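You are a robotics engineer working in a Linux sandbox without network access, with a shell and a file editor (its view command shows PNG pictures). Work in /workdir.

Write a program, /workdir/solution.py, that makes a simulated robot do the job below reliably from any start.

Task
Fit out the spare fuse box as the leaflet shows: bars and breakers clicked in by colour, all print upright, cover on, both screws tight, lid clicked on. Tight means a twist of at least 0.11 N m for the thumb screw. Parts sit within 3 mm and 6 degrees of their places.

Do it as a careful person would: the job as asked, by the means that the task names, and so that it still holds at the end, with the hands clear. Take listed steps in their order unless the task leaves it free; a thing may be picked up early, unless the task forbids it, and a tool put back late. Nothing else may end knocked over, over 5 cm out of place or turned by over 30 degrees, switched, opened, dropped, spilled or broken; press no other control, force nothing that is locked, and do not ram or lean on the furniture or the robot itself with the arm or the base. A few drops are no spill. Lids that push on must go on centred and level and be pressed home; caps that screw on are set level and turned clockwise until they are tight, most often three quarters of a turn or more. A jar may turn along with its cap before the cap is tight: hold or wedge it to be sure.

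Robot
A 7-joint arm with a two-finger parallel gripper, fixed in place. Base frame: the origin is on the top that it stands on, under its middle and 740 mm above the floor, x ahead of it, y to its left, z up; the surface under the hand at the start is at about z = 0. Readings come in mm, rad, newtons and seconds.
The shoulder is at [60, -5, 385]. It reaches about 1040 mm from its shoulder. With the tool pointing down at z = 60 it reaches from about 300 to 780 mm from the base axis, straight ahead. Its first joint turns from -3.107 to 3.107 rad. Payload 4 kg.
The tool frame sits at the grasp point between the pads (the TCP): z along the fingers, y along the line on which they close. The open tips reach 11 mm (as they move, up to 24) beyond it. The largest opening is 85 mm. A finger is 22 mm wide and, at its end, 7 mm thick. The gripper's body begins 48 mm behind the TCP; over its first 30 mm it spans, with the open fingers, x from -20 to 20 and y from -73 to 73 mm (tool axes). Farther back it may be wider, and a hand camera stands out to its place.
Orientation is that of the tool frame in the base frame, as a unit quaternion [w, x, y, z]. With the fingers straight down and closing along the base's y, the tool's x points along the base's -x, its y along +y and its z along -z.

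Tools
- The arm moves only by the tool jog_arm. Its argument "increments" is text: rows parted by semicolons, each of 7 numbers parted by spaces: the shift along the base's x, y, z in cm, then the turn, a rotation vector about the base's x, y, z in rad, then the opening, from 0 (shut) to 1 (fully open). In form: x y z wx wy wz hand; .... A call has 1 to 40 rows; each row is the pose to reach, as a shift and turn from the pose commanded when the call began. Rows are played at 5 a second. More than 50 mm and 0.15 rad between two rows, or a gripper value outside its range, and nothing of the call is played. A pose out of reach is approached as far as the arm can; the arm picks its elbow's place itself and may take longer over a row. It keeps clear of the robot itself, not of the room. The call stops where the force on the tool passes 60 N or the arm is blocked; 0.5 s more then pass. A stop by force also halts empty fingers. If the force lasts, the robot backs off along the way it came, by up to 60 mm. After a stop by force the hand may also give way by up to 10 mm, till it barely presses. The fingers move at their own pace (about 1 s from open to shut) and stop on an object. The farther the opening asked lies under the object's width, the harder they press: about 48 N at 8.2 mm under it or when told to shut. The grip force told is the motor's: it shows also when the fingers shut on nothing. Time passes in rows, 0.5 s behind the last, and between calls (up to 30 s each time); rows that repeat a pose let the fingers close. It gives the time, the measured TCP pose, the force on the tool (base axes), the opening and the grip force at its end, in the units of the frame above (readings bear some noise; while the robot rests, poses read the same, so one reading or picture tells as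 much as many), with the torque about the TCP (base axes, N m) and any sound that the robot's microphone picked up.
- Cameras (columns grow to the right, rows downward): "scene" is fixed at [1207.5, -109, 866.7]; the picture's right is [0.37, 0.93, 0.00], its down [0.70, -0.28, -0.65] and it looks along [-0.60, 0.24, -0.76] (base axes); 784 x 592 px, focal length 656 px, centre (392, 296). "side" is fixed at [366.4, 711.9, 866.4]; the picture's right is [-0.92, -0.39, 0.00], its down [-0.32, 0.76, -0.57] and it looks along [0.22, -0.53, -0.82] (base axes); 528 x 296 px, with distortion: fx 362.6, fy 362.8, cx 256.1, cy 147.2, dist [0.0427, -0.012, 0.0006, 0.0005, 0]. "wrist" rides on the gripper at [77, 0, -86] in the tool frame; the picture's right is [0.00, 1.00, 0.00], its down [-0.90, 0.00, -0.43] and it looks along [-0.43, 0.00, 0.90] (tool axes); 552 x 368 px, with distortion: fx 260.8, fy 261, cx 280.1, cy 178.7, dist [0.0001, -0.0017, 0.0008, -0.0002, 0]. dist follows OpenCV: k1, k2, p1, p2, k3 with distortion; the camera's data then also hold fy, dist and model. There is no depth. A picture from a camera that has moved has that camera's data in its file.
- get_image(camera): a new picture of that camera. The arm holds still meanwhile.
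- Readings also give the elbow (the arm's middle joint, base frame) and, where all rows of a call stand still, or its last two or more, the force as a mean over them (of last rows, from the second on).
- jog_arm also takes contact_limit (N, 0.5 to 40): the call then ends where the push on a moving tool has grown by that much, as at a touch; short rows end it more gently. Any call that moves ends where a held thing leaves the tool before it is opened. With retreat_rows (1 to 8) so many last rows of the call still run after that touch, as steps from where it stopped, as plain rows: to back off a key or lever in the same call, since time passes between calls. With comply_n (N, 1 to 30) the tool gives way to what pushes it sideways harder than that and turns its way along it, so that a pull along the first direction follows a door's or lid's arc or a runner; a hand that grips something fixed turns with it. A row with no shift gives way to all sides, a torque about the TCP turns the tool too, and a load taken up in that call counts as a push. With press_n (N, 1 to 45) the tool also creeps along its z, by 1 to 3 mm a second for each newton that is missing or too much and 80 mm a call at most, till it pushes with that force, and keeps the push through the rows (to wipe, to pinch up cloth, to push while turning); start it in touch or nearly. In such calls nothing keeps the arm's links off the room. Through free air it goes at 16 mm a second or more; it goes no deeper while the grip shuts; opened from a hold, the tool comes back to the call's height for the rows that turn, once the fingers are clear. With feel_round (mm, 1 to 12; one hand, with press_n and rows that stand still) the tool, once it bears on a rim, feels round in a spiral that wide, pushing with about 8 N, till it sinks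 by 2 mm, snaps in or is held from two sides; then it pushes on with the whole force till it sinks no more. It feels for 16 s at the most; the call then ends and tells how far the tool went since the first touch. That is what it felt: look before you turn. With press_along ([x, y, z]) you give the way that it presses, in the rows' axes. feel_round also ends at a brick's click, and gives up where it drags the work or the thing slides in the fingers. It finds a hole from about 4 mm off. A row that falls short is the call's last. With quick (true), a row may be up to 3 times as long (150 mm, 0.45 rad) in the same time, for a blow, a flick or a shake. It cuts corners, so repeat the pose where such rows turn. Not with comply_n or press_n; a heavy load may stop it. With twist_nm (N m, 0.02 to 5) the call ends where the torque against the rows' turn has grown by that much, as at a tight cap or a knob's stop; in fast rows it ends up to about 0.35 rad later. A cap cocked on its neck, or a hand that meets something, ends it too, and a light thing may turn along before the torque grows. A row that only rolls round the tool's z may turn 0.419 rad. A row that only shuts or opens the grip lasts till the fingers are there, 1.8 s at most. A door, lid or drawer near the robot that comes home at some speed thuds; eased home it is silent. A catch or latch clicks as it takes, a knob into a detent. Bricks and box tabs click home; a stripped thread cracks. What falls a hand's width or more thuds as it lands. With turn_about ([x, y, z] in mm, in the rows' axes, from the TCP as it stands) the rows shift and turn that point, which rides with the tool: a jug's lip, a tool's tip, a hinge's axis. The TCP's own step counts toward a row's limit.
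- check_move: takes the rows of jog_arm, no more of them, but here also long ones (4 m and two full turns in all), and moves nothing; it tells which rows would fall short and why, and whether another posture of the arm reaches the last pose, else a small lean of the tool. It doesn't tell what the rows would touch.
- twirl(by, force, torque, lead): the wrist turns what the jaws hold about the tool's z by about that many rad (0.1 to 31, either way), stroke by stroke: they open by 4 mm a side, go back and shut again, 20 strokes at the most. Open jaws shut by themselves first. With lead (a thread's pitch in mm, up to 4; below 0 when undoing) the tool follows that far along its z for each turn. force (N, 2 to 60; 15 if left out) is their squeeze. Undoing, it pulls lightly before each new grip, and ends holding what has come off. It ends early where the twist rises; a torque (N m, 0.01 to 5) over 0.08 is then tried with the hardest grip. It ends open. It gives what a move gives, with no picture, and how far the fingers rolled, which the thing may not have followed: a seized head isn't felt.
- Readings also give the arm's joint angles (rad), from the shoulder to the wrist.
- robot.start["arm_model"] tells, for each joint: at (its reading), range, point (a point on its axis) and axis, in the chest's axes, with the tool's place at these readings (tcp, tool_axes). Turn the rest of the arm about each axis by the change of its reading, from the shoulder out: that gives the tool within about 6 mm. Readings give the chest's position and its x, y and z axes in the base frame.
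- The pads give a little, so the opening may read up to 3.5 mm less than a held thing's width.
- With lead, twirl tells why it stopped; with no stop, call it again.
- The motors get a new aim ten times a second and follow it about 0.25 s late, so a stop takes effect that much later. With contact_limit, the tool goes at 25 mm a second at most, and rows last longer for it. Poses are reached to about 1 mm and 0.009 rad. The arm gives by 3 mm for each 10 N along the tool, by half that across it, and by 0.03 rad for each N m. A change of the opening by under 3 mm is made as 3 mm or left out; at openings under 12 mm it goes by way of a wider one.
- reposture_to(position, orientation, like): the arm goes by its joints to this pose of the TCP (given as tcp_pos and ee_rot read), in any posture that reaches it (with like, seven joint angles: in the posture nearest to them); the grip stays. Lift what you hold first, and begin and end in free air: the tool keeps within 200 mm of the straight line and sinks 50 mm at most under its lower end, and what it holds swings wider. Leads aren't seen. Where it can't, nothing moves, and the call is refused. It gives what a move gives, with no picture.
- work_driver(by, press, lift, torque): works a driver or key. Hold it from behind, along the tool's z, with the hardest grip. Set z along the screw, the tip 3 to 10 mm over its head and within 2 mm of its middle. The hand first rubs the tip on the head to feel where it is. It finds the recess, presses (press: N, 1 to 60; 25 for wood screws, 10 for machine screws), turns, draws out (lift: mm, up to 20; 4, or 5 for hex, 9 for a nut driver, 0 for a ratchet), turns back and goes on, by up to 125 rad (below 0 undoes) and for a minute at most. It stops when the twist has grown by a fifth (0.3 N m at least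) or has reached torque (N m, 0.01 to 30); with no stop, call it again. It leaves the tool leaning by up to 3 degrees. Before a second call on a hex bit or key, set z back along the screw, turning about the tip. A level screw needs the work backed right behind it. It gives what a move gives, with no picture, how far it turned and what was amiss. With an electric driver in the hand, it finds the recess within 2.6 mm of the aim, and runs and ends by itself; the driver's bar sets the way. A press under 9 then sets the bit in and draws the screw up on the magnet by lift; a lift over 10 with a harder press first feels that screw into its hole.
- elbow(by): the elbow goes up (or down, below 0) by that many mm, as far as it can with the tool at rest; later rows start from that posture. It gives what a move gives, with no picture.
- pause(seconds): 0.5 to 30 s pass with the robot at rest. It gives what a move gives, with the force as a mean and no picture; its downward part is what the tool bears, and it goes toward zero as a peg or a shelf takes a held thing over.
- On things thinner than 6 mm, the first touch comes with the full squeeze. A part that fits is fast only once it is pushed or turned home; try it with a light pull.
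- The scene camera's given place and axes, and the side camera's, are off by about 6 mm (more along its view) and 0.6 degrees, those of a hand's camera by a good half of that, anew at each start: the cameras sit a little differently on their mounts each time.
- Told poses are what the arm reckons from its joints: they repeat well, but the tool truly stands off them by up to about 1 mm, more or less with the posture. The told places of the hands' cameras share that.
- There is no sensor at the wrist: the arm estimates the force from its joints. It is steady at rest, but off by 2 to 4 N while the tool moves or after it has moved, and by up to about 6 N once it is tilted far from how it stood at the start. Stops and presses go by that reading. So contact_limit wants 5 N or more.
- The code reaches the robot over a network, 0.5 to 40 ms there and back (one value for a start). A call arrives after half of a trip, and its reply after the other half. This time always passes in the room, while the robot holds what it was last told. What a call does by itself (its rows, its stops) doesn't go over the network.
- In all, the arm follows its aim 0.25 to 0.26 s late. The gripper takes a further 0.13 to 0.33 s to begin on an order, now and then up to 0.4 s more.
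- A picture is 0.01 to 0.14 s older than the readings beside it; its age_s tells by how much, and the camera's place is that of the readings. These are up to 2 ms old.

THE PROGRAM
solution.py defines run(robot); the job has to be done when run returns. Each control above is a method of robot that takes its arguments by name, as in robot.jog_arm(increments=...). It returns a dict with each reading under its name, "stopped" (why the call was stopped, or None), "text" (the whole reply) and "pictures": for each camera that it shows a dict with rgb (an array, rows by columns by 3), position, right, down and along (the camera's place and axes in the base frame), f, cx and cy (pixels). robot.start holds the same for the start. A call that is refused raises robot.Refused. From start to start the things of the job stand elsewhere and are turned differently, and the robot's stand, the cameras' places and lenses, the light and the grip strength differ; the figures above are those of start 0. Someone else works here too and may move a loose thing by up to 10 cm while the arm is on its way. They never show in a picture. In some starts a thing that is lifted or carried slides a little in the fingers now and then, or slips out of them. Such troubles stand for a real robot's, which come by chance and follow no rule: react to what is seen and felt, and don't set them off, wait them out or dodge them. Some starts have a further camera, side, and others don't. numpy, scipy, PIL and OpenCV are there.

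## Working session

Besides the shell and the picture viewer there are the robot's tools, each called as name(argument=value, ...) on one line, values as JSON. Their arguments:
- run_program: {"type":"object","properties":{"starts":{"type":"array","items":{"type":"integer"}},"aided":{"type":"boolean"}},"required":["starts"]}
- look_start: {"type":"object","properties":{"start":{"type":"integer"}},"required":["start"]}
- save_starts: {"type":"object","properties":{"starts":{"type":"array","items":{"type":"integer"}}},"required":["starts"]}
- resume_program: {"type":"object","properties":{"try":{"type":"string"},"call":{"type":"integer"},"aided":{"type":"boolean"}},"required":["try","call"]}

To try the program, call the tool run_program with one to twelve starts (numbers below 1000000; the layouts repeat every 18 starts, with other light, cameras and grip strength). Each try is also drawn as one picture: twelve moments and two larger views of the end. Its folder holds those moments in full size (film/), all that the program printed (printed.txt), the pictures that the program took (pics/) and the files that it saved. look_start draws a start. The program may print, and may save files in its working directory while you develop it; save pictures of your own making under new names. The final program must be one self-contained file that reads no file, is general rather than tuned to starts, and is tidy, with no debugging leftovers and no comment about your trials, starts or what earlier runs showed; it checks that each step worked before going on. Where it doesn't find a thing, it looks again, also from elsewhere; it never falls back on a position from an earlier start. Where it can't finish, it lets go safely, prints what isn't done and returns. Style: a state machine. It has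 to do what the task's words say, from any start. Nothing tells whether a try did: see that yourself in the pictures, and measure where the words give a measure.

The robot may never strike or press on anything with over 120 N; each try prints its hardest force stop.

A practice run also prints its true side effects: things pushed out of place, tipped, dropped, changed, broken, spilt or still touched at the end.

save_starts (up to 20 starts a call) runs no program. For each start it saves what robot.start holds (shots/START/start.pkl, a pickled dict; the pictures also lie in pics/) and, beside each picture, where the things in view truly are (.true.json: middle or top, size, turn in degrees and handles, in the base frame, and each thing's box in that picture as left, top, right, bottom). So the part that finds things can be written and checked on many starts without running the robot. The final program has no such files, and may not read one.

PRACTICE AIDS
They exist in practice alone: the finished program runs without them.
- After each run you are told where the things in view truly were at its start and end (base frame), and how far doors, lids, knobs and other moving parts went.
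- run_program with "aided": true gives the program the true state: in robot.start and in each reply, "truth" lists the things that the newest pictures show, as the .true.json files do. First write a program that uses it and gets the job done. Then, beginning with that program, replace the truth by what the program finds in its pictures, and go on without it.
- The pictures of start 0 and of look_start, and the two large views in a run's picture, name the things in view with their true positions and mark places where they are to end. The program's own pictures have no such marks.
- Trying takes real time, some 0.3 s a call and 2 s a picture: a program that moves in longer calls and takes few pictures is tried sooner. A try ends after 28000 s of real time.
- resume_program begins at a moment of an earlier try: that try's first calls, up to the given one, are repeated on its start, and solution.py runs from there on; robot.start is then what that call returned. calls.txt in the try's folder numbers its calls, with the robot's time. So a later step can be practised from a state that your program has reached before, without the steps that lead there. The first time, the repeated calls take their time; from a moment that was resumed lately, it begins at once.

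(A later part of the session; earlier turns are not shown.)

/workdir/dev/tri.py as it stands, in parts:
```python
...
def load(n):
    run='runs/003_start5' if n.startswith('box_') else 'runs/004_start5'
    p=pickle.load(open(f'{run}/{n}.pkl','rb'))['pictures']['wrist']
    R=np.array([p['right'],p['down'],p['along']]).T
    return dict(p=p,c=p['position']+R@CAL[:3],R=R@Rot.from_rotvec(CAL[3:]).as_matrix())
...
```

```bash
cd /workdir && cat src/00*.py src/10_geom.py src/20_shapes.py src/25_parts.py 2>/dev/null
```

```text
import itertools
from collections import namedtuple

import cv2
import numpy as np
from scipy.spatial.transform import Rotation

# ----------------------------------------------------------------------------
# Geometry. Lengths are in mm, angles in rad, poses are 4 x 4 matrices.
# ----------------------------------------------------------------------------

X, Y, Z = np.eye(3)
DEG = np.pi / 180


def pose(rot=None, pos=(0, 0, 0)):
    result = np.eye(4)
    if rot is not None:
        result[:3, :3] = rot
    result[:3, 3] = pos
    return result


def shift(x=0.0, y=0.0, z=0.0):
    return pose(None, (x, y, z))


def rotation(vector):
    return cv2.Rodrigues(np.asarray(vector, float))[0]


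def rotation_vector(rot):
    return Rotation.from_matrix(rot).as_rotvec()


def turn(axis, angle):
    return pose(rotation(np.asarray(axis) * angle))


def inverse(frame):
    return pose(frame[:3, :3].T, -frame[:3, :3].T @ frame[:3, 3])


def apply(frame, points):
    return np.asarray(points) @ frame[:3, :3].T + frame[:3, 3]


def unit(vectors):
    return vectors / np.maximum(np.linalg.norm(vectors, axis=-1, keepdims=True), 1e-9)


def yaw_of(frame):
    return np.arctan2(frame[1, 0], frame[0, 0])


def angle_between(a, b):
    return np.arccos(np.clip(np.dot(unit(a), unit(b)), -1, 1))


def gap(a, b):
    """Distance and angle from one pose to another."""
    cosine = (np.trace(a[:3, :3].T @ b[:3, :3]) - 1) / 2
    return np.linalg.norm(a[:3, 3] - b[:3, 3]), np.arccos(np.clip(cosine, -1, 1))


def swing(a, b):
    """The shortest rotation that takes direction a to direction b."""
    return rotation(unit(np.cross(a, b)) * angle_between(a, b))


def nudged(frame, step, about):
    """The pose shifted by step[:3] and turned by step[3:] about a point, in the outer axes."""
    rot = rotation(step[3:])
    return pose(rot, about - rot @ about + step[:3]) @ frame


def spread(low, high, step):
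    """The middles of equal pieces, about one step long, between two values."""
    count = max(1, int(round((high - low) / step)))
    return low + (np.arange(count) + 0.5) * (high - low) / count


def span(low, high, step):
    """Values from low to high, both included, at most one step apart."""
    return np.linspace(low, high, int(np.ceil((high - low) / step - 1e-9)) + 1)


def grid(*axes):
    return np.stack(np.meshgrid(*axes, indexing='ij'), -1).reshape(-1, len(axes))


# ----------------------------------------------------------------------------
# Shapes of the things, as blocks and upright rods. Origin: middle of the underside.
# ----------------------------------------------------------------------------

(AIR, WHITE, BLACK, GREEN, RED, BLUE, YELLOW, PURPLE, BRASS, STEEL,
 WOOD, SMOKE, MAT, TABLE, PAPER) = range(15)
PRINT = 0.5     # depth given to printed patches and holes, which are no obstacles


class Shape:
    """blocks: (x0, x1, y0, y1, z0, z1, material); rods: (x, y, radius, z0, z1, material).

    Where two overlap, the later one shows.
    """

    def __init__(self, blocks, rods=(), step=3.0):
        blocks = np.array(blocks, float).reshape(-1, 7)
        self.rods = np.array(rods, float).reshape(-1, 6)
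        self.material = np.r_[blocks[:, 6], self.rods[:, 5]].astype(int)
        swell = 1e-4 * np.arange(len(self.material))[:, None]
        self.low = np.sort(blocks[:, :6].reshape(-1, 3, 2))[..., 0] - swell[:len(blocks)]
        self.high = np.sort(blocks[:, :6].reshape(-1, 3, 2))[..., 1] + swell[:len(blocks)]
        self.rods[:, 3:5] += swell[len(blocks):] * [-1, 1]
        x, y, radius, z0, z1 = self.rods[:, :5].T
        low = np.r_[self.low, np.c_[x - radius, y - radius, z0]]
        high = np.r_[self.high, np.c_[x + radius, y + radius, z1]]
        solid = (high - low).min(1) > PRINT + 0.1
        self.hulls = np.stack([low[solid], high[solid]], 1)
        self.bounds = np.array([low.min(0), high.max(0)])
        self.middle = self.bounds.mean(0)
        self.radius = np.linalg.norm(self.bounds[1] - self.middle)
        self.corners = grid(*self.bounds.T)
        self.step = step
        self.edge_points, self.edge_ways = self._edges()

    def material_at(self, points):
        within = ((points[:, None] > self.low) & (points[:, None] < self.high)).all(-1)
        x, y, radius, z0, z1 = self.rods[:, :5].T
        round_ = np.hypot(points[:, :1] - x, points[:, 1:2] - y) < radius
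        within = np.c_[within, round_ & (points[:, 2:] > z0) & (points[:, 2:] < z1)]
        last = within.shape[1] - 1 - within[:, ::-1].argmax(1)
        return np.where(within.any(1), self.material[last], AIR)

    def _edges(self):
        """Points on the creases and colour borders, with the direction of each."""
        points, ways, sides = [], [], []
        for low, high in zip(self.low, self.high):
            for axis in range(3):
                if high[axis] - low[axis] < 2.0:
                    continue
                values = [[a, b] for a, b in zip(low, high)]
                values[axis] = spread(low[axis], high[axis], self.step)
                for point in grid(*values):
                    points.append(point)
                    ways.append(np.eye(3)[axis])
                    sides.append(np.eye(3)[axis - 1])
        for x, y, radius, z0, z1, _ in self.rods:
            for z, angle in grid([z0, z1], spread(0, 2 * np.pi, min(self.step / radius, 0.8))):
                points.append([x + radius * np.cos(angle), y + radius * np.sin(angle), z])
                ways.append([-np.sin(angle), np.cos(angle), 0])
                sides.append(Z)
        points, ways, sides = np.array(points), np.array(ways), np.array(sides)
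        round_about = np.array([self.material_at(points + 0.2 * (a * sides + b * np.cross(ways, sides)))
                                for a, b in grid([-1, 1], [-1, 1])])
        filled = (round_about != AIR).sum(0)
        mixed = np.where(round_about == AIR, 99, round_about).min(0) != round_about.max(0)
        real = (filled % 2 == 1) | ((filled == 2) & mixed)
        return points[real], ways[real]

    def edges_from(self, eye):
        """The edge points together with the outlines that the rods show to an eye."""
        points, ways = [self.edge_points], [self.edge_ways]
        for x, y, radius, z0, z1, _ in self.rods:
            distance = np.hypot(eye[0] - x, eye[1] - y)
            if z1 - z0 > 4 and distance > 1.5 * radius:
                angle = np.arctan2(eye[1] - y, eye[0] - x) + np.arccos(radius / distance) * np.array([-1, 1])
                angle, z = grid(angle, spread(z0, z1, self.step)).T
                points.append(np.c_[x + radius * np.cos(angle), y + radius * np.sin(angle), z])
                ways.append(np.tile(Z, (len(z), 1)))
        return np.concatenate(points), np.concatenate(ways)

    def cast(self, eye, rays):
        """Where rays from the eye first hit: length in rays (inf for a miss), material, normal."""
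        rays = np.where(np.abs(rays) < 1e-9, 1e-9, rays)
        eye = np.broadcast_to(eye, rays.shape)
        rows = np.arange(len(rays))
        a, b = (self.low - eye[:, None]) / rays[:, None], (self.high - eye[:, None]) / rays[:, None]
        enter, leave = np.minimum(a, b), np.maximum(a, b).min(-1)
        face = enter.argmax(-1)
        enter = enter.max(-1)
        if len(self.rods):
            offset = eye[:, None, :2] - self.rods[:, :2]
            square = (rays[:, :2] ** 2).sum(1)[:, None]
            half = (offset * rays[:, None, :2]).sum(-1) / square
            room = half ** 2 - ((offset ** 2).sum(-1) - self.rods[:, 2] ** 2) / square
            root = np.sqrt(np.maximum(room, 0))
            a, b = (self.rods[:, 3] - eye[:, 2:]) / rays[:, 2:], (self.rods[:, 4] - eye[:, 2:]) / rays[:, 2:]
            face = np.c_[face, np.where(np.minimum(a, b) > -half - root, 2, 3)]
            enter = np.c_[enter, np.maximum(np.minimum(a, b), -half - root)]
            leave = np.c_[leave, np.where(room > 0, np.minimum(np.maximum(a, b), root - half), -np.inf)]
        enter = np.where((enter < leave) & (enter > 0), enter, np.inf)
        first = enter.argmin(1)
        length, face = enter[rows, first], face[rows, first]
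        hit = np.isfinite(length)
        normal = -np.sign(rays) * (face[:, None] == np.arange(3))
        curved = hit & (face == 3)
        if curved.any():
            spot = eye[curved] + rays[curved] * length[curved, None]
            normal[curved, :2] = unit(spot[:, :2] - self.rods[first[curved] - len(self.low), :2])
        return length, np.where(hit, self.material[first], AIR), normal * hit[:, None]


def block(x, y, z, material):
    """A block from its three ranges; a single number stands for a range about zero."""
    return tuple(v for r in (x, y, z) for v in ((-r, r) if np.isscalar(r) else r)) + (material,)


def patch(x, y, z, material):
    return block(x, y, (z - PRINT, z), material)


def spot(x, y, radius, z, material):
    return x, y, radius, z - PRINT, z, material


def walls(outer, inner, z, material):
    """Four walls between two half sizes."""
    return ([block((s * inner[0], s * outer[0]), outer[1], z, material) for s in (-1, 1)]
            + [block(outer[0], (s * inner[1], s * outer[1]), z, material) for s in (-1, 1)])


STRIP = (GREEN, RED, BLUE, YELLOW, PURPLE)


def box_shape():
    blocks = [block(130, 85, (0, 3), STEEL), block(124, 74, (3, 7), WHITE)]
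    blocks += walls((124, 74), (117, 67), (7, 22), WHITE) + walls((119.5, 69.5), (117, 67), (22, 30), WHITE)
    blocks += [block(70, 17.5, (13.5, 14.5), STEEL)]
    blocks += [patch((x - 5, x + 5), 2.5, 14.5, BLACK) for x in range(-50, 51, 25)]
    blocks += [patch((18 * k - 26, 18 * k - 10), (-60.5, -43.5), 7, colour) for k, colour in enumerate(STRIP)]
    for s, colour in ((-1, BLUE), (1, GREEN)):
        blocks += [block((s * 63.5, s * 67.5), 12, (14.5, 26.5), WHITE),
                   block((s * 12, s * 68), (49, 61), (7, 21), WHITE),
                   block((s * 20, s * 60), (53.5, 56.5), (21, 26), colour),
                   patch((s * 72, s * 84), (49.2, 60.8), 7, colour)]
    rods = [rod for x in (-105, 105) for rod in
            ((x, 0, 6.5, 7, 45, WHITE), (x, 0, 6.5, 45, 59, BRASS), spot(x, 0, 3, 59, BLACK))]
    return Shape(blocks, rods, step=5)


def module_shape(half, colour):
    blocks = [block(half, 40, (6, 50), WHITE), block(half, 22.5, (50, 67), colour),
              patch(half - 1, (1, 21), 67, WHITE), block(half - 2, (-15, -7), (67, 75), BLACK)]
    blocks += [block(half, (s * 18, s * 40), (0, 6), WHITE) for s in (-1, 1)]
    return Shape(blocks)


def bar_shape(colour):
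    blocks = [block(28, 6, (6, 16), colour), block(25.5, 4, (16, 22.3), BRASS)]
    blocks += [block(28, (s * 2, s * 6), (0, 6), colour) for s in (-1, 1)]
    return Shape(blocks, step=2.5)


def cover_shape():
    blocks = walls((124, 74), (121, 71), (0, 37), WHITE) + walls((124, 74), (64, 23.5), (37, 40), WHITE)
    blocks += walls((67, 27), (64, 23.5), (40, 52), WHITE)
    return Shape(blocks, [spot(x, 0, 2.6, 40, BLACK) for x in (-105, 105)], step=5)


BOX = box_shape()
COVER = cover_shape()
LID = Shape([block(70.5, 30, (0, 20), SMOKE)], step=4)
SCREW = Shape([], [(0, 0, 2, 0, 14, STEEL), (0, 0, 9.6, 14, 29, BLACK)], step=1.5)
HOLDER = Shape([block(42, 16, (0, 16), WOOD)], [spot(x, 0, 2.5, 16, BLACK) for x in (-22, 22)])
```

```bash
cd /workdir && cat src/30_view.py src/40_hand.py
```

```text
# ----------------------------------------------------------------------------
# Pictures, and fitting shapes to them
# ----------------------------------------------------------------------------

MAT_RGB = np.array([76.0, 92.0, 85.0])
# Per material: mean of (red - green, blue - green, brightness) in logs, and the spread of each.
TONES = {
    WHITE: ((0.02, -0.06, 4.90), (0.05, 0.05, 0.45)),
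    BLACK: ((0.00, 0.00, 3.60), (0.07, 0.07, 0.40)),
    GREEN: ((-0.80, -0.55, 4.10), (0.30, 0.22, 0.45)),
    RED: ((1.10, -0.05, 4.20), (0.35, 0.15, 0.45)),
    BLUE: ((-0.60, 0.50, 4.20), (0.30, 0.20, 0.45)),
    YELLOW: ((0.17, -1.10, 4.70), (0.08, 0.35, 0.45)),
    PURPLE: ((0.50, 0.70, 4.20), (0.20, 0.25, 0.45)),
    BRASS: ((0.28, -0.90, 4.60), (0.15, 0.45, 0.55)),
    STEEL: ((0.02, -0.15, 4.80), (0.08, 0.20, 0.70)),
    WOOD: ((0.36, -0.45, 4.60), (0.10, 0.15, 0.45)),
    SMOKE: ((-0.02, 0.00, 4.40), (0.04, 0.04, 0.40)),
    MAT: ((-0.17, -0.07, 4.30), (0.04, 0.04, 0.35)),
    TABLE: ((0.07, -0.13, 5.00), (0.04, 0.05, 0.40)),
    PAPER: ((0.04, -0.09, 4.90), (0.05, 0.05, 0.40)),
}
TONE_MEAN = np.array([(0, 0, 0)] + [TONES[m][0] for m in sorted(TONES)], np.float32)
TONE_SPREAD = np.array([(1e3, 1e3, 1e3)] + [TONES[m][1] for m in sorted(TONES)], np.float32)


def tone(rgb):
    logs = np.log(np.maximum(rgb, 0) + 8)
    return np.stack([logs[..., 0] - logs[..., 1], logs[..., 2] - logs[..., 1], logs.mean(-1)], -1)


def likeness(tones, material):
    """From 0 to 1, how well tones suit a material; anything suits AIR."""
    miss = (((tones - TONE_MEAN[material]) / TONE_SPREAD[material]) ** 2).sum(-1)
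    return 1 / (1 + (miss / 6) ** 2)


def colour_gain(pictures):
    """The gain per channel that brings the teal mat to its usual colour."""
    pixels = np.concatenate([cv2.blur(p['rgb'], (5, 5))[::3, ::3].reshape(-1, 3) for p in pictures]).astype(np.float32)
    tones = tone(pixels)
    teal = ((tones[:, 0] > -0.4) & (tones[:, 0] < -0.06) & (np.abs(tones[:, 1] + 0.06) < 0.17)
            & (tones[:, 2] > 3.7) & (tones[:, 2] < 5.1))
    if teal.sum() < 50:
        return np.ones(3)
    mat = pixels[teal]
    return MAT_RGB / np.median(mat[mat[:, 1] >= np.percentile(mat[:, 1], 30)], 0)


def sample(image, pixels):
    flat = pixels.reshape(-1, 2).astype(np.float32)
    width = 1024
    padded = np.zeros((-(-len(flat) // width) * width or width, 2), np.float32)
    padded[:len(flat)] = flat
    values = cv2.remap(image, padded.reshape(-1, width, 2), None, cv2.INTER_LINEAR, borderMode=cv2.BORDER_REPLICATE)
    return values.reshape(-1, *image.shape[2:])[:len(flat)].reshape(*pixels.shape[:-1], *image.shape[2:])


class View:
    """A picture with its camera. mount corrects the told place of the camera."""

    def __init__(self, picture, gain, mount=np.eye(4)):
        self.picture = picture
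        self.told = pose(np.array([picture['right'], picture['down'], picture['along']]).T, picture['position'])
        self.told[:3, :3] = Rotation.from_matrix(self.told[:3, :3]).as_matrix()
        self.frame = self.told @ mount
        self.focal = np.array([picture['f'], picture.get('fy', picture['f'])])
        self.centre = np.array([picture['cx'], picture['cy']])
        self.lens = np.array(picture.get('dist', np.zeros(5)), float)
        self.rgb = cv2.GaussianBlur((picture['rgb'] * gain).astype(np.float32), (0, 0), 0.6)
        self.clear = np.zeros(self.rgb.shape[:2], np.float32)     # 1 where the hand hides nothing
        self.clear[3:-3, 3:-3] = 1
        self.maps = {}

    @property
    def eye(self):
        return self.frame[:3, 3]

    def project(self, points):
        return self.pixels_of((points - self.eye) @ self.frame[:3, :3])

    def pixels_of(self, local):
        """Pixels of points given in the camera's axes; those far out of sight go outside."""
        flat = np.clip(local[..., :2] / np.maximum(local[..., 2:], 1e-3), -1.5, 1.5)
        x, y = flat[..., :1], flat[..., 1:]
        k1, k2, p1, p2, k3 = self.lens
        r2 = x * x + y * y
        bent = flat * (1 + r2 * (k1 + r2 * (k2 + r2 * k3)) + 2 * (p1 * y + p2 * x)) + r2 * [p2, p1]
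        return bent * self.focal + self.centre

    def rays(self, pixels):
        matrix = np.array([[self.focal[0], 0, self.centre[0]], [0, self.focal[1], self.centre[1]], [0, 0, 1]])
        flat = cv2.undistortPoints(np.asarray(pixels, float).reshape(-1, 1, 2), matrix, self.lens)[:, 0]
        return unit(np.c_[flat, np.ones(len(flat))]) @ self.frame[:3, :3].T

    def sees(self, points):
        return sample(self.clear, self.project(points)) > 0.99

    def likeness(self, material):
        if material not in self.maps:
            self.maps[material] = likeness(tone(cv2.GaussianBlur(self.rgb, (0, 0), 0.7)), material).astype(np.float32)
        return self.maps[material]


def hidden(eye, points, others):
    """Which points lie behind one of the other things, given as (shape, pose)."""
    result = np.zeros(len(points), bool)
    rays = points - eye
    for shape, frame in others:
        to_middle = apply(frame, shape.middle) - eye
        reach = np.clip(rays @ to_middle / (rays ** 2).sum(1), 0, 1)
        near = ~result & (np.linalg.norm(rays * reach[:, None] - to_middle, axis=1) < shape.radius)
        if near.any():
            length = shape.cast(apply(inverse(frame), eye), rays[near] @ frame[:3, :3])[0]
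            result[near] = (1 - length) * np.linalg.norm(rays[near], axis=1) > 2.0
    return result


class Outline:
    """The edges of a shape that a view should show, and what the picture holds across each."""

    def __init__(self, shape, frame, view, others, reach):
        self.view = view
        eye = apply(inverse(frame), view.eye)
        points, ways = shape.edges_from(eye)
        keep = view.sees(apply(frame, points))
        keep &= np.linalg.norm(np.cross(ways, unit(points - eye)), axis=1) > 0.3
        points, ways = points[keep], ways[keep]
        distance = np.linalg.norm(points - eye, axis=1)
        keep = (1 - shape.cast(eye, points - eye)[0]) * distance < 0.5
        keep[keep] = ~hidden(view.eye, apply(frame, points[keep]), others)
        points, ways, distance = points[keep], ways[keep], distance[keep]
        aside = unit(np.cross(ways, points - eye)) * (1.2 * distance / view.focal[0])[:, None]
        (depth0, left, normal0), (depth1, right, normal1) = (shape.cast(eye, points + s * aside - eye) for s in (-1, 1))
        depth0, depth1 = np.minimum(depth0, 9), np.minimum(depth1, 9)
        crease = (normal0 * normal1).sum(1) < 0.5
        keep = (left != right) | (left != AIR) & (crease | (np.abs(depth0 - depth1) * distance > 6))
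        self.points, self.left, self.right = points[keep], left[keep], right[keep]
        self.rise = ((normal1 - normal0) @ frame[2, :3])[keep]
        self.worth = np.where(self.left != self.right, 1.0, 0.5)
        placed = apply(frame, self.points)
        self.pixels = view.project(placed)
        along = unit(view.project(placed + ways[keep] @ frame[:3, :3].T * 0.5) - self.pixels)
        self.across = along[:, ::-1] * [1, -1]
        towards = view.project(placed + aside[keep] @ frame[:3, :3].T) - self.pixels
        self.across *= np.sign((self.across * towards).sum(1))[:, None]
        self._scan(along, reach)

    def _scan(self, along, reach):
        """The three best steps in the picture across each point: offsets and strengths."""
        offsets = np.arange(-reach - 2, reach + 2.1, 0.5)
        line = self.pixels[:, None] + offsets[:, None] * self.across[:, None]
        rgb = sum(sample(self.view.rgb, line + s * along[:, None]) for s in (-1, 0, 1)) / 3
        tones = tone(rgb)
        change = (rgb[:, 5:-3] - rgb[:, 3:-5]) / (rgb[:, 4:-4].mean(-1, keepdims=True) + 20)
        grey = change.mean(-1)
        slope = np.sqrt(grey ** 2 + 4 * ((change - grey[..., None]) ** 2).mean(-1))
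        steep = np.linalg.norm(rgb[:, 5:-3] - rgb[:, 3:-5], axis=-1)
        steep = np.sqrt(steep * slope)
        left, right = self.left[:, None], self.right[:, None]
        suits = ((0.1 + 0.9 * np.maximum(likeness(tones[:, :-8], left), likeness(tones[:, 1:-7], left)))
                 * (0.1 + 0.9 * np.maximum(likeness(tones[:, 8:], right), likeness(tones[:, 7:-1], right))))
        strength = slope ** 2 / (slope ** 2 + 0.035 ** 2) * suits
        strength *= np.where((left == right) & (grey * self.rise[:, None] < -0.005), 0.3, 1)
        strength *= sample(self.view.clear, line[:, 4:-4]) > 0.99
        peak = (steep[:, 1:-1] >= steep[:, :-2]) & (steep[:, 1:-1] > steep[:, 2:])
        strength = strength[:, 1:-1] * peak
        best = np.argsort(-strength, axis=1)[:, :3]
        before, at, after = (np.take_along_axis(steep, best + k, 1) for k in range(3))
        fine = np.clip(0.5 * (before - after) / np.minimum(before - 2 * at + after, -1e-6), -0.5, 0.5)
        self.offsets = offsets[5 + best] + 0.5 * fine
        self.strengths = np.take_along_axis(strength, best, 1)

    def misses(self, frame, width, camera=None):
        """For a pose of the shape: each point's distance to its edge in pixels, and its weight."""
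        camera = self.view.frame if camera is None else camera
        pixels = self.view.pixels_of(apply(inverse(camera) @ frame, self.points))
        miss = self.offsets - ((pixels - self.pixels) * self.across).sum(1)[:, None]
        weight = self.strengths * np.exp(-0.5 * (miss / width) ** 2)
        total = weight.sum(1)
        return (miss * weight).sum(1) / (total + 1e-9), self.worth * np.minimum(total, 1)

    def slopes(self, frame, about, camera=None):
        """How the points move across their edges for a small shift and turn of the shape."""
        camera = self.view.frame if camera is None else camera
        placed = apply(frame, self.points)
        local = apply(inverse(camera), placed)
        pull = self.across * self.view.focal / local[:, 2:]
        pull = np.c_[pull, -(pull * local[:, :2]).sum(1) / local[:, 2]] @ camera[:3, :3].T
        return np.c_[pull, np.cross(placed - about, pull)]


Fit = namedtuple('Fit', 'pose score count')


def fit(shape, frame, views, others=(), slack=(20, 20, 20, 0.3, 0.3, 0.3), reaches=(8, 4, 2)):
    """Moves a shape till its edges lie on those in the views.

    slack: how far it may well be from the pose given, as shifts and turns in the base's axes.
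    """
    start, stiffness = frame, 1 / np.square(slack)
    outlines = []
    for reach in reaches:
        outlines = [Outline(shape, frame, view, others, reach + 1) for view in views]
        for width in np.array([0.7, 0.55, 0.45, 0.35, 0.35]) * reach:
            about = apply(frame, shape.middle)
            gone = np.r_[about - apply(start, shape.middle), rotation_vector(frame[:3, :3] @ start[:3, :3].T)]
            matrix, vector = np.diag(stiffness), -stiffness * gone
            for outline in outlines:
                miss, weight = outline.misses(frame, width)
                slopes = outline.slopes(frame, about)
                weighted = slopes.T * (weight / (4 * width ** 2))
                matrix, vector = matrix + weighted @ slopes, vector + weighted @ miss
            frame = nudged(frame, 1.3 * np.linalg.solve(matrix, vector), about)
    count = sum(outline.worth.sum() for outline in outlines)
    return Fit(frame, sum(outline.misses(frame, 0.9)[1].sum() for outline in outlines) / (count + 1e-9), count)


# ----------------------------------------------------------------------------
# The hand's bulk, and clearances between sets of boxes
# ----------------------------------------------------------------------------

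FULL_OPEN = 85.0
PAD_HALF = 11.0
PAD_LENGTH = 37.5
Boxes = namedtuple('Boxes', 'centre axes half')


def boxes_of(hulls, frame=np.eye(4)):
    hulls = np.asarray(hulls, float).reshape(-1, 2, 3)
    return Boxes(apply(frame, hulls.mean(1)), np.tile(frame[:3, :3], (len(hulls), 1, 1)),
                 np.abs(hulls[:, 1] - hulls[:, 0]) / 2)


def joined(sets):
    return Boxes(*(np.concatenate(field) for field in zip(*sets)))


def moved(boxes, frame):
    return Boxes(apply(frame, boxes.centre), frame[:3, :3] @ boxes.axes, boxes.half)


def clearance(boxes, frames, obstacles, limit=30.0):
    """For each pose of a set of boxes, the least gap to the obstacles (below 0: overlap), up to a limit."""
    frames = np.asarray(frames).reshape(-1, 4, 4)
    result = np.full(len(frames), limit)
    size = np.linalg.norm(boxes.half, axis=1)
    for first in range(0, len(frames), 200):
        rot, pos = frames[first:first + 200, :3, :3], frames[first:first + 200, :3, 3]
        centre = (rot @ boxes.centre.T).transpose(0, 2, 1) + pos[:, None]
        offset = ((centre.reshape(-1, 3) @ obstacles.axes.transpose(1, 0, 2).reshape(3, -1)).reshape(*centre.shape[:2], -1, 3)
                  - np.einsum('ki,kij->kj', obstacles.centre, obstacles.axes))
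        rough = (np.maximum(np.abs(offset) - obstacles.half, 0) ** 2).sum(-1)
        n, i, k = np.nonzero(rough < ((size + limit) ** 2)[:, None])
        t, a, b = offset[n, i, k], obstacles.half[k], boxes.half[i]
        mix = obstacles.axes[k].transpose(0, 2, 1) @ rot[n] @ boxes.axes[i]
        wide = np.abs(mix)
        apart = np.maximum((np.abs(t) - a - (wide * b[:, None]).sum(2)).max(1),
                           (np.abs((mix * t[..., None]).sum(1)) - b - (wide * a[..., None]).sum(1)).max(1))
        close = apart < limit
        n, t, a, b, mix, wide, apart = (v[close] for v in (n, t, a, b, mix, wide, apart))
        for p, q in itertools.product(range(3), repeat=2):
            length = np.sqrt(np.maximum(1 - mix[:, p, q] ** 2, 0))
            between = (np.abs(t[:, p - 1] * mix[:, p - 2, q] - t[:, p - 2] * mix[:, p - 1, q])
                       - a[:, p - 2] * wide[:, p - 1, q] - a[:, p - 1] * wide[:, p - 2, q]
                       - b[:, q - 2] * wide[:, p, q - 1] - b[:, q - 1] * wide[:, p, q - 2])
            apart = np.where(length > 0.05, np.maximum(apart, between / np.maximum(length, 0.05)), apart)
        np.minimum.at(result, first + n, apart)
    return result


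def tip_reach(opening):
    """How far the fingertips reach beyond the TCP; they swing forward as they close."""
    return np.sqrt(57.5 ** 2 - (opening / 2 - 5.7) ** 2) - 33.3


def pad_boxes(opening):
    tip = tip_reach(opening)
    return boxes_of([[(-PAD_HALF, s * opening / 2, tip - PAD_LENGTH), (PAD_HALF, s * (opening / 2 + 7.5), tip)]
                     for s in (-1, 1)])


def link_boxes(opening):
    """The linkage between the palm and the pads."""
    tip, side = tip_reach(opening), opening / 2
    inner, outer = np.array([side + 7.5, tip - 44.5]), np.array([side + 25.5, tip - 51.0])
    crank = np.array([30.6, -83.5])
    distance = np.linalg.norm(outer - crank)
    angle = (np.arctan2(*(outer - crank)[::-1])
             - np.arccos((distance ** 2 + 31.7 ** 2 - 47.6 ** 2) / (2 * distance * 31.7)))
    knuckle = crank + 31.7 * np.array([np.cos(angle), np.sin(angle)])
    links = [((13.2, -77.5), inner, 19.5, 6.0), (outer, (side + 7.5, tip - 35.0), 13.5, 6.0),
             (knuckle, outer, 13.5, 6.5), (crank, knuckle, 13.5, 8.0),
             ((side + 11.0, tip - 38.0), (side + 6.0, tip - 13.0), 10.0, 4.0)]
    sets = []
    for s, (a, b, half_width, half_depth) in itertools.product((-1, 1), links):
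        a, b = np.array([0, s * a[0], a[1]]), np.array([0, s * b[0], b[1]])
        way = unit(b - a)
        sets.append(Boxes([(a + b) / 2], [np.array([X, np.cross(way, X), way]).T],
                          [[half_width, half_depth, np.linalg.norm(b - a) / 2 + 0.7 * half_depth]]))
    return joined(sets)


PALM = boxes_of([[(-22, -40, -90), (22, 40, -63)]])
BODY = boxes_of([[(-32, -38, -110), (32, 38, -82)],
                 [(-46, -34, -330), (46, 34, -105)], [(-34, -46, -330), (34, 46, -105)],
                 [(62, -14, -116), (100, 14, -80)],
                 [(30, -47, -150), (82, 47, -112)],
                 [(-58, -17, -135), (-40, 17, -90)]])


def body_boxes(opening):
    """All of the hand but its pads."""
    return joined([link_boxes(opening), PALM, BODY])


def hand_boxes(opening):
    return joined([pad_boxes(opening), body_boxes(opening)])


def mask_hand(view, tool, opening):
    """Marks the pixels of a wrist view that the fingers cover."""
    boxes = moved(joined([pad_boxes(opening), link_boxes(opening), PALM]), tool)
    covered = np.zeros(view.clear.shape, np.uint8)
    for centre, axes, half in zip(*boxes):
        pixels = view.project(centre + (grid([-1, 1], [-1, 1], [-1, 1]) * half) @ axes.T)
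        cv2.fillConvexPoly(covered, cv2.convexHull(np.round(pixels).astype(np.int32)), 1)
    view.clear *= 1 - cv2.dilate(covered, np.ones((5, 5), np.uint8))
```

```bash
cd /workdir && cat src/50_arm.py dev/e3.py dev/lib.py dev/build.sh
```

```text
# ----------------------------------------------------------------------------
# The arm
# ----------------------------------------------------------------------------

DOWN = np.diag([-1.0, 1.0, -1.0])


def tool_rotation(heading, lean=0.0):
    """Fingers down, the camera looking towards heading; a lean swings the fingertips that way."""
    return rotation(Z * heading) @ rotation(-Y * lean) @ DOWN


class Kinematics:
    def __init__(self, start):
        model, chest = start['arm_model'], np.array(start['chest position'])
        self.at, self.limits = np.array(model['at']), np.array(model['range'])
        self.points, self.axes = np.array(model['point']) + chest, unit(np.array(model['axis']))
        self.tool = pose(np.array(model['tool_axes']).T, np.array(model['tcp']) + chest)
        _, points, _ = self.forward(np.zeros(7))
        self.shoulder = np.r_[points[0, :2], points[1, 2]]
        self.upper, self.lower = points[3, 2] - points[1, 2], points[5, 2] - points[3, 2]
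        self.hand = np.dot(self.tool[:3, 3] - self.points[5], self.tool[:3, 2])

    def forward(self, joints):
        """The tool's pose, and a point on each joint's axis with that axis."""
        rot, pos, points, axes = np.eye(3), np.zeros(3), [], []
        for point, axis, angle in zip(self.points, self.axes, joints - self.at):
            points.append(rot @ point + pos)
            axes.append(rot @ axis)
            rot = rot @ rotation(axis * angle)
            pos = points[-1] - rot @ point
        return pose(rot, pos) @ self.tool, np.array(points), np.array(axes)

    def postures(self, frames):
        """Rough joint angles with the elbow straight up, and how far each pose is within reach (mm)."""
        frames = np.asarray(frames).reshape(-1, 4, 4)
        way = frames[:, :3, 2]
        wrist = frames[:, :3, 3] - self.hand * way - self.shoulder
        distance = np.linalg.norm(wrist, axis=1)
        azimuth = np.arctan2(wrist[:, 1], wrist[:, 0])
        bend = np.arccos(np.clip((distance ** 2 - self.upper ** 2 - self.lower ** 2) / (2 * self.upper * self.lower), -1, 1))
        pitch = np.arccos(wrist[:, 2] / distance) - np.arctan2(self.lower * np.sin(bend), self.upper + self.lower * np.cos(bend))
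        forearm = Rotation.from_euler('ZY', np.c_[azimuth, pitch + bend]).as_matrix()
        local = forearm.transpose(0, 2, 1) @ frames[:, :3, :3]
        joints = np.c_[azimuth, pitch, 0 * pitch, bend, -np.arctan2(local[:, 1, 2], local[:, 0, 2]),
                       np.arccos(np.clip(local[:, 2, 2], -1, 1)), np.arctan2(local[:, 2, 1], local[:, 2, 0])]
        return joints, self.upper + self.lower - distance

    def ease(self, frames):
        """Above 0 where the arm takes a pose without straining a joint; 1 for a comfortable one."""
        joints, spare = self.postures(frames)
        return np.min([(spare - 4) / 40, (2.45 - joints[:, 3]) / 0.3, (2.4 - np.abs(joints[:, 4])) / 0.6,
                       (joints[:, 5] - 0.25) / 0.3, (1.98 - joints[:, 5]) / 0.2, (2.85 - np.abs(joints[:, 6])) / 0.4,
                       np.ones(len(joints))], 0)

    def follow(self, joints, frames):
        """The joint angles that least motion gives along a path, ignoring the limits."""
        result = []
        for target in frames:
            for _ in range(3):
                tool, points, axes = self.forward(joints)
                error = np.r_[(target[:3, 3] - tool[:3, 3]) / 300, rotation_vector(target[:3, :3] @ tool[:3, :3].T)]
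                jacobian = np.r_[np.cross(axes, tool[:3, 3] - points).T / 300, axes.T]
                joints = joints + jacobian.T @ np.linalg.solve(jacobian @ jacobian.T + 1e-3 * np.eye(6), error)
            result.append(joints)
        return np.array(result)


def line(start, end, step=45.0, angle_step=0.13, extra_roll=0.0):
    """Poses after start up to end: the tool's z swings the short way while it rolls about that z."""
    tilt = rotation_vector(swing(start[:3, 2], end[:3, 2]))
    roll = yaw_of((rotation(tilt) @ start[:3, :3]).T @ end[:3, :3]) + extra_roll
    count = max(1, int(np.ceil(max(gap(start, end)[0] / step, np.hypot(np.linalg.norm(tilt), roll) / angle_step))))
    return [pose(rotation(tilt * t) @ start[:3, :3] @ rotation(Z * roll * t), start[:3, 3] + t * (end[:3, 3] - start[:3, 3]))
            for t in np.arange(1, count + 1) / count]


class Arm:
    """Sends poses as rows and keeps the newest readings."""

    def __init__(self, robot):
        self.robot = robot
        self.reading = robot.start
        self.kinematics = Kinematics(robot.start)
        self.asked = min(FULL_OPEN, robot.start['gripper_width'])
        self.sounds = ''

    @property
    def tool(self):
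        w, x, y, z = self.reading['ee_rot']
        return pose(Rotation.from_quat([x, y, z, w]).as_matrix(), self.reading['tcp_pos'])

    @property
    def joints(self):
        return np.array(self.reading['joint angles'])

    @property
    def opening(self):
        return min(FULL_OPEN, self.reading['gripper_width'])

    def call(self, name, **arguments):
        self.reading = getattr(self.robot, name)(**arguments)
        return self.reading

    def rows(self, frames, start):
        values = [np.r_[(frame[:3, 3] - start[:3, 3]) / 10, rotation_vector(frame[:3, :3] @ start[:3, :3].T),
                        np.clip(self.asked / FULL_OPEN, 0, 1)] for frame in frames]
        return '; '.join(' '.join(f'{v:.4f}' for v in row) for row in values)

    def play(self, frames, **options):
        """Runs through poses in as few calls as may be. False if a call was stopped."""
        frames, start = list(frames), self.tool
        while frames:
            count = 1
            while count < min(40, len(frames)) and gap(start, frames[count])[1] < 2.9:
                count += 1
            if self.call('jog_arm', increments=self.rows(frames[:count], start), **options)['stopped']:
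                return False
            start, frames = frames[count - 1], frames[count:]
            if frames and (gap(start, self.tool)[0] > 10 or gap(start, self.tool)[1] > 0.1):
                return False
        return True

    def move(self, target, step=45.0, rest=1, **options):
        return self.play(line(self.tool, target, step) + [target] * rest, **options)

    def set_fingers(self, opening):
        self.asked = opening
        self.play([self.tool])
import pickle,time
np.set_printoptions(precision=2,suppress=True,linewidth=200)
CAM=pose(np.array([[0,1,0],[-0.903,0,-0.43],[-0.43,0,0.903]]).T,[77,0,-86])
def T0(robot,name): return [t for t in robot.start['truth'] if t['name']==name]
def go(a,T,**k):
    K=a.kinematics; best=None
    for ex in (0,2*np.pi,-2*np.pi):
        L=line(a.tool,T,extra_roll=ex); Q=K.follow(a.joints,L)
        c=np.abs(Q[-1,6])
        if best is None or c<best[0]: best=c,L,Q
    t=time.time(); q0=a.joints; ok=a.play(best[1]+[T],**k)
    if not ok or gap(T,a.tool)[0]>3: print('go',T[:3,3],ok,'err',np.array(gap(T,a.tool))*[1,100],'q0',q0,'pred',best[2][-1],'got',a.joints,'ana',K.postures(T)[0][0],a.reading['clock'],round(time.time()-t,1))
def snap(a,name,cam='wrist'):
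    p=a.robot.get_image(camera=cam)['pictures'][cam]
    pickle.dump(dict(pictures={cam:p},tool=a.tool,opening=a.opening,truth=a.reading.get('truth')),open(name+'.pkl','wb'))
def look(a,name,target,dist,az,el):
    R=tool_rotation(az*DEG,(90-el-25.5)*DEG); d=R@CAM[:3,2]
    go(a,pose(R,np.array(target)-dist*d-R@CAM[:3,3])); snap(a,name)
def run(robot):
    a=Arm(robot); B=np.array(T0(robot,'ten amp breaker')[0]['centre'])+[153.5,-129,-38]
    pickle.dump(robot.start,open('start.pk','wb'))
    u=np.array([-.7071,.7071,0]); v=np.array([-.7071,-.7071,0])
    T=a.tool; T[2,3]=390; go(a,T)
    go(a,pose(tool_rotation(-135*DEG),np.r_[B[:2]-40*v[:2],360]))
    #,by=150); print('elbow',q,a.joints,r['clock']-t,r['text'][-150:] if 0 else '')
    for i,d in enumerate((270,90,-90,-250)): look(a,f's{i}',B+u*d+v*20,370,-135,88)
    look(a,'leaf',B+v*230+[0,0,130],330,-135,40)
    X0=np.array(T0(robot,'spare fuse box')[0]['centre'])*[1,1,0]+[0,0,20]
    look(a,'c0',X0,260,-135,70); look(a,'c1',X0,260,-45,65); look(a,'c2',X0,260,135,75)
    go(a,pose(tool_rotation(-135*DEG),X0+[0,0,230]))
    things=sorted([t for t in robot.start['truth'] if any(k in t['name'] for k in ('bar','main','screw','lid'))],key=lambda t:t['centre'][0]-t['centre'][1])
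    for i,t in enumerate(things):
        look(a,f"n{i}a",t['centre'],240,-135,68); look(a,f"n{i}b",np.array(t['centre'])+u*50,240,-135,72)
import glob,pickle,sys,time,json
for _f in sorted(glob.glob('/workdir/src/*.py')): exec(compile(open(_f).read(),_f,'exec'))
np.set_printoptions(precision=2,suppress=True,linewidth=170)
def draw(view,items,k=3,crop=None,others=(),rot=True,pad=25):
    im=np.clip(255*(np.clip(view.picture['rgb']/255.,0,1))**0.8,0,255).astype(np.uint8)[:,:,::-1]
    im=cv2.resize(im,None,fx=k,fy=k,interpolation=cv2.INTER_CUBIC); allp=[]
    for shape,T in items:
        o=Outline(shape,T,view,[x for x in others if x[1] is not T],3); m,w=o.misses(T,0.9); allp.append(o.pixels)
        for p,ww in zip(o.pixels,w/o.worth):
            cv2.circle(im,tuple(int(v) for v in np.round(((p+.5)*k-.5)*4)),4,(0,255,0) if ww>.4 else (0,0,255),-1,cv2.LINE_AA,2)
    if crop=='auto':
        p=np.concatenate(allp)
        crop=None if len(p)==0 else [int(max(0,p[:,0].min()-pad)),int(max(0,p[:,1].min()-pad)),int(p[:,0].max()+pad),int(p[:,1].max()+pad)]
    if crop: im=im[int(crop[1]*k):int(crop[3]*k),int(crop[0]*k):int(crop[2]*k)]
    return np.ascontiguousarray(im[::-1,::-1]) if rot else im
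def mont(ims,out,cols=3,maxw=1900):
    h=max(i.shape[0] for i in ims); w=max(i.shape[1] for i in ims)
    ims=[cv2.copyMakeBorder(i,0,h-i.shape[0],0,w-i.shape[1],0) for i in ims]
    while len(ims)%cols: ims.append(ims[0]*0)
    m=np.vstack([np.hstack(ims[i:i+cols]) for i in range(0,len(ims),cols)])
    if m.shape[1]>maxw: m=cv2.resize(m,None,fx=maxw/m.shape[1],fy=maxw/m.shape[1],interpolation=cv2.INTER_AREA)
    cv2.imwrite(out,m)
def show(T): return f"{np.round(T[:3,3],2)} rpy {np.round(Rotation.from_matrix(T[:3,:3]).as_euler('xyz',degrees=True),2)}"
def dims(shape,Ts,viewsets,reach=3,others=()):
    """how far each distinct face coordinate should move"""
    keys={};rows=[]
    for i,(T,views) in enumerate(zip(Ts,viewsets)):
        for v in views:
            o=Outline(shape,T,v,others,reach); m,w=o.misses(T,1.2); S=o.slopes(T,apply(T,shape.middle)); loc=S[:,:3]@T[:3,:3]
            for p,mm,ww,s,l in zip(o.points,m,w,S,loc):
                r={('T',i,k):s[k] for k in range(6)}
                rod=[q for q in shape.rods if abs(np.hypot(p[0]-q[0],p[1]-q[1])-q[2])<.02 and q[3]-.02<p[2]<q[4]+.02]
                if rod:
                    q=rod[-1]; r[('r',round(q[2],1))]=l[:2]@unit(p[:2]-q[:2]); r[('x',abs(round(q[0],1)))]=l[0]*np.sign(q[0])
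                    if min(abs(p[2]-q[3]),abs(p[2]-q[4]))<.02: r[('z',round(p[2],1))]=l[2]
                else:
                    for a in range(3):
                        if np.abs(np.r_[shape.low[:,a],shape.high[:,a]]-p[a]).min()<1e-6: r[('xyz'[a],abs(round(p[a],1)))]=l[a]*(np.sign(p[a]) if a<2 else 1)
                for k in r: keys.setdefault(k,len(keys))
                rows.append((r,mm,ww))
    A=np.zeros((len(rows),len(keys))); b=np.array([r[1] for r in rows]); w0=np.array([r[2] for r in rows])
    for j,(r,_,_) in enumerate(rows):
        for k,v in r.items(): A[j,keys[k]]=v
    reg=np.array([(1e-3 if k[2]<3 else 1) if k[0]=='T' else 1. for k in keys]); w=w0
    for it in range(5):
        H=(A.T*w)@A+np.diag(reg); x=np.linalg.solve(H,(A.T*w)@b); w=w0/(1+((b-A@x)/.5)**2)
    sd=np.sqrt(np.diag(np.linalg.inv(H)))
    for a in 'xyzr': print(a,' '.join(f"{k[1]:g}>{k[1]+x[j]:.1f}"+('?' if sd[j]>.45 else '') for k,j in sorted((k,j) for k,j in keys.items() if k[0]==a) if sd[j]<.8))
def wire(im,view,boxes,k,col=(0,255,0)):
    S=grid([-1,1],[-1,1],[-1,1])
    for c,a,h in zip(*boxes):
        p=(view.project(c+(S*h)@a.T)+.5)*k-.5
        for i in range(8):
            for j in range(i):
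                if (S[i]!=S[j]).sum()==1: cv2.line(im,tuple(int(x) for x in p[i]),tuple(int(x) for x in p[j]),col,1,cv2.LINE_AA)
    return im
def big(view,k,gam=0.6): return cv2.resize((255*(view.picture['rgb'][:,:,::-1]/255.)**gam).astype(np.uint8),None,fx=k,fy=k,interpolation=cv2.INTER_CUBIC)
def ld(run,n):
    d=pickle.load(open(f'/workdir/runs/{run}/{n}.pkl','rb')); d['p']=list(d['pictures'].values())[0]; return d
#!/bin/sh
cd /workdir; cat src/*.py "$@" > solution.py; python3 -m py_compile solution.py
```

View /workdir/start0/pics/000_scene.png

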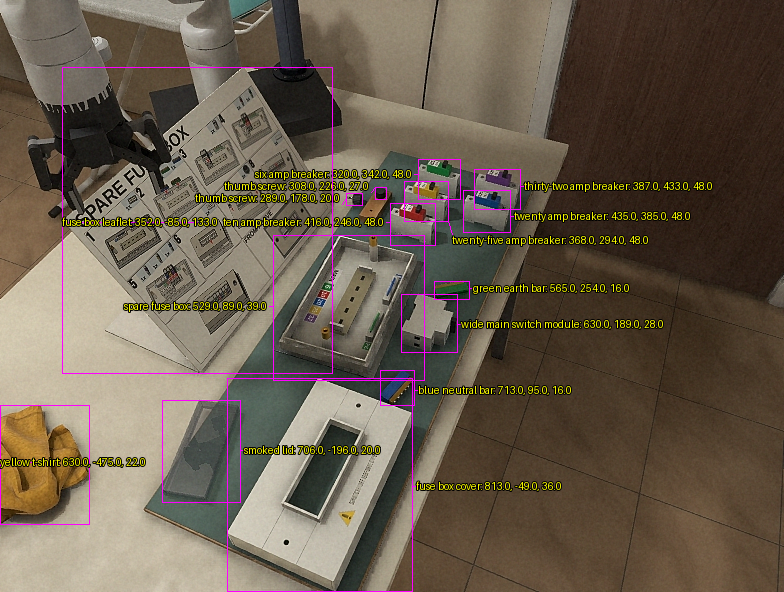

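```bash
cd /workdir && cat dev/pk.py dev/m1.py; python3 - <<'E'
import pickle
d=pickle.load(open('runs/006_start0/start.pk','rb'))
print(d.keys())
for t in d['truth']: print(t)
print(d['text'][:1500])
E
ls runs/006_start0
```

```text
import sys,cv2,numpy as np,pickle
# usage: pk.py out scale cols run names...   (wrist pictures, turned by 180 so the far side is up)
out,k,cols,run=sys.argv[1],float(sys.argv[2]),int(sys.argv[3]),sys.argv[4]
ims=[]
for f in sys.argv[5:]:
    crop=None
    if ':' in f: f,c=f.split(':'); crop=list(map(int,c.split(',')))
    im=list(pickle.load(open(f'{run}/{f}.pkl','rb'))['pictures'].values())[0]['rgb'][::-1,::-1,::-1]
    if crop: im=im[crop[1]:crop[3],crop[0]:crop[2]]
    im=cv2.resize(im,None,fx=k,fy=k,interpolation=cv2.INTER_CUBIC if k>1 else cv2.INTER_AREA)
    cv2.putText(im,f,(5,18),0,0.6,(0,0,255),2); ims.append(im)
h=max(i.shape[0] for i in ims); w=max(i.shape[1] for i in ims)
ims=[cv2.copyMakeBorder(i,0,h-i.shape[0],0,w-i.shape[1],0) for i in ims]
while len(ims)%cols: ims.append(ims[0]*0)
cv2.imwrite(out,np.vstack([np.hstack(ims[i:i+cols]) for i in range(0,len(ims),cols)]))
exec(open('/workdir/dev/lib.py').read())
CAL=pose(rotation(np.array([0.03,1.64,-0.63])/200),[1.32,3.58,2.62])
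P={f.split('/')[-1][:-4]:pickle.load(open(f,'rb'))['pictures']['wrist'] for f in glob.glob('runs/004_start5/*.pkl')+glob.glob('runs/003_start5/box*.pkl')}
g=colour_gain(P.values()); print(g)
V={k:View(p,g,CAL) for k,p in P.items()}
for v in V.values():
    m=np.zeros(v.clear.shape,np.uint8)
    cv2.fillPoly(m,[np.array(p) for p in ([(0,297),(60,295),(150,212),(187,212),(187,255),(150,367),(0,367)],[(551,295),(480,293),(400,212),(364,212),(364,255),(400,367),(551,367)],[(195,352),(350,352),(350,367),(195,367)])],1)
    v.clear*=1-m
at=lambda x,y,yaw,z=10:shift(x,y,z)@turn(Z,yaw*DEG)
def do(shape,T,names,out=None,k=3,cols=3):
    vs=[V[n] for n in names.split()]; t=time.time(); f=fit(shape,T,vs); print(show(f.pose),round(f.score,2),f.count,round(time.time()-t,2))
    dims(shape,[f.pose],[vs])
    if out: mont([draw(v,[(shape,f.pose)],k,'auto',pad=10) for v in vs[:2*cols]],out,cols)
    return f.pose
if __name__=='__main__':
    do(BOX,at(615,21,135),'box1 box2 box3 bar2 box4 box_top box_a bar1','v/a.png',2,2)
    do(module_shape(18,WHITE),at(562,258,135),'main1 main2 main3 main4')
    do(module_shape(9,PURPLE),at(458,362,135),'br1 br2 br3 br4')
    do(bar_shape(GREEN),shift(671,148,16)@turn(Z,-19*DEG)@turn(X,90*DEG)@shift(0,0,-11.5),'bar1 bar2 bar3 box_top box3 box2','v/b.png',4)
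    do(COVER,at(884,-120,135),'cov1 lid1 box3 bar3')
    do(HOLDER,at(394.5,140.5,135),'sc1 sc2 box_top box2')
    do(LID,at(771,-205,135),'cov1 lid1 box3 box_top box2 box1')
    for a in (90,-90): T=do(SCREW,shift(331,75,10)@turn(Z,31*DEG)@turn(X,a*DEG)@shift(0,0,-14.5),'sc1 sc2 sc3 leaf4')
    T=do(SCREW,at(379,156,0,12),'sc1 sc2 br2')
    a=fit(HOLDER,at(394.5,140.5,135),[V[n] for n in 'sc1 sc2 box_top box2 box1'.split()]).pose
    mont([draw(V[n],[(HOLDER,a),(SCREW,T)],3,'auto') for n in ('sc1','box_top','box1')],'v/b.png')
dict_keys(['stopped', 'text', 'clock', 'tcp_pos', 'ee_rot', 'force', 'torque', 'gripper_width', 'grasp_force', 'joint angles', 'elbow', 'chest position', 'chest axes', 'truth', 'pictures', 'arm_model'])
{'name': 'spare fuse box', 'centre': [529.0, 89.0, 39.0], 'size': [260.0, 170.0, 59.0], 'yaw': -41.0, 'tilt': 0, 'foot_top_z': [10.0, 69.0]}
{'name': 'fuse box cover', 'centre': [813.0, -49.0, 36.0], 'size': [248.0, 148.0, 52.0], 'yaw': 135.0, 'tilt': 0, 'foot_top_z': [10.0, 62.0]}
{'name': 'blue neutral bar', 'centre': [713.0, 95.0, 16.0], 'size': [56.0, 12.0, 23.0], 'yaw': 120.0, 'tilt': 90, 'foot_top_z': [10.0, 22.0]}
{'name': 'green earth bar', 'centre': [565.0, 254.0, 16.0], 'size': [56.0, 12.0, 23.0], 'yaw': -98.0, 'tilt': 90, 'foot_top_z': [10.0, 22.0]}
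{'name': 'wide main switch module', 'centre': [630.0, 189.0, 28.0], 'size': [36.0, 80.0, 75.0], 'yaw': 50.0, 'tilt': 90, 'foot_top_z': [10.0, 46.0]}
{'name': 'six amp breaker', 'centre': [320.0, 342.0, 48.0], 'size': [18.0, 80.0, 75.0], 'yaw': 135.0, 'tilt': 0, 'foot_top_z': [10.0, 85.0]}
{'name': 'ten amp breaker', 'centre': [416.0, 246.0, 48.0], 'size': [18.0, 80.0, 75.0], 'yaw': 135.0, 'tilt': 0, 'foot_top_z': [10.0, 85.0]}
{'name': 'twenty amp breaker', 'centre': [435.0, 385.0, 48.0], 'size': [18.0, 80.0, 75.0], 'yaw': 135.0, 'tilt': 0, 'foot_top_z': [10.0, 85.0]}
{'name': 'twenty-five amp breaker', 'centre': [368.0, 294.0, 48.0], 'size': [18.0, 80.0, 75.0], 'yaw': 135.0, 'tilt': 0, 'foot_top_z': [10.0, 85.0]}
{'name': 'thirty-two amp breaker', 'centre': [387.0, 433.0, 48.0], 'size': [18.0, 80.0, 75.0], 'yaw': 135.0, 'tilt': 0, 'foot_top_z': [10.0, 85.0]}
{'name': 'thumb screw', 'centre': [289.0, 178.0, 20.0], 'size': [20.0, 20.0, 29.0], 'yaw': 143.0, 'tilt': 90, 'foot_top_z': [10.0, 30.0]}
{'name': 'thumb screw', 'centre': [308.0, 226.0, 27.0], 'size': [20.0, 20.0, 29.0], 'yaw': 135.0, 'tilt': 0, 'foot_top_z': [12.0, 41.0]}
{'name': 'smoked lid', 'centre': [706.0, -196.0, 20.0], 'size': [141.0, 60.0, 20.0], 'yaw': -32.0, 'tilt': 0, 'foot_top_z': [10.0, 30.0]}
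{'name': 'fuse box leaflet', 'centre': [352.0, -85.0, 133.0], 'size': [420.0, 193.0, 265.0], 'yaw': 132.0, 'tilt': 0, 'foot_top_z': [0.0, 265.0]}
{'name': 'yellow t-shirt', 'centre': [630.0, -475.0, 22.0], 'corners': [[728.0, -528.0, 10.0], [674.0, -353.0, 5.0], [540.0, -409.0, 15.0], [566.0, -545.0, 17.0]], 'top_z': 65.0, 'own_corners': [[578.0, -456.0, 3.0], [638.0, -474.0, 2.0], [610.0, -542.0, 1.0], [681.0, -363.0, 2.0]], 'lies_open': 0.22, 'neck': [688.0, -482.0, 2.0]}
clock: 0.0
tcp_pos: [508.0, -192.9, 329.3]
ee_rot: [0.0, 0.0, 1.0, 0.0]
force: [0.0, 0.0, 0.0]
torque: [0.0, 0.0, 0.0]
gripper_width: 85.1
grasp_force: 0.0
joint angles: [-0.003, 0.534, 0.651, 1.487, -0.333, 1.232, -2.442]
elbow: [277.0, -6.8, 745.2]
chest position: [0.1, 0.1, 384.7]
chest axes: [[1.0, 0.0002, 0.0], [-0.0002, 1.0, 0.0], [0.0, 0.0, 1.0]]
c0.pkl
c1.pkl
c2.pkl
calls.txt
film
film.png
leaf.pkl
n0a.pkl
n0b.pkl
n1a.pkl
n1b.pkl
n2a.pkl
n2b.pkl
n3a.pkl
n3b.pkl
n4a.pkl
n4b.pkl
n5a.pkl
n5b.pkl
pics
printed.txt
s0.pkl
s1.pkl
s2.pkl
s3.pkl
solution.py
start.pk
```

```bash
cd /workdir && python3 dev/pk.py v/a.png 1.1 3 runs/006_start4 s0 s1 s2 s3 leaf c0 c1 c2 n0a n1a n2a n3a
```

```text
(no output)
```

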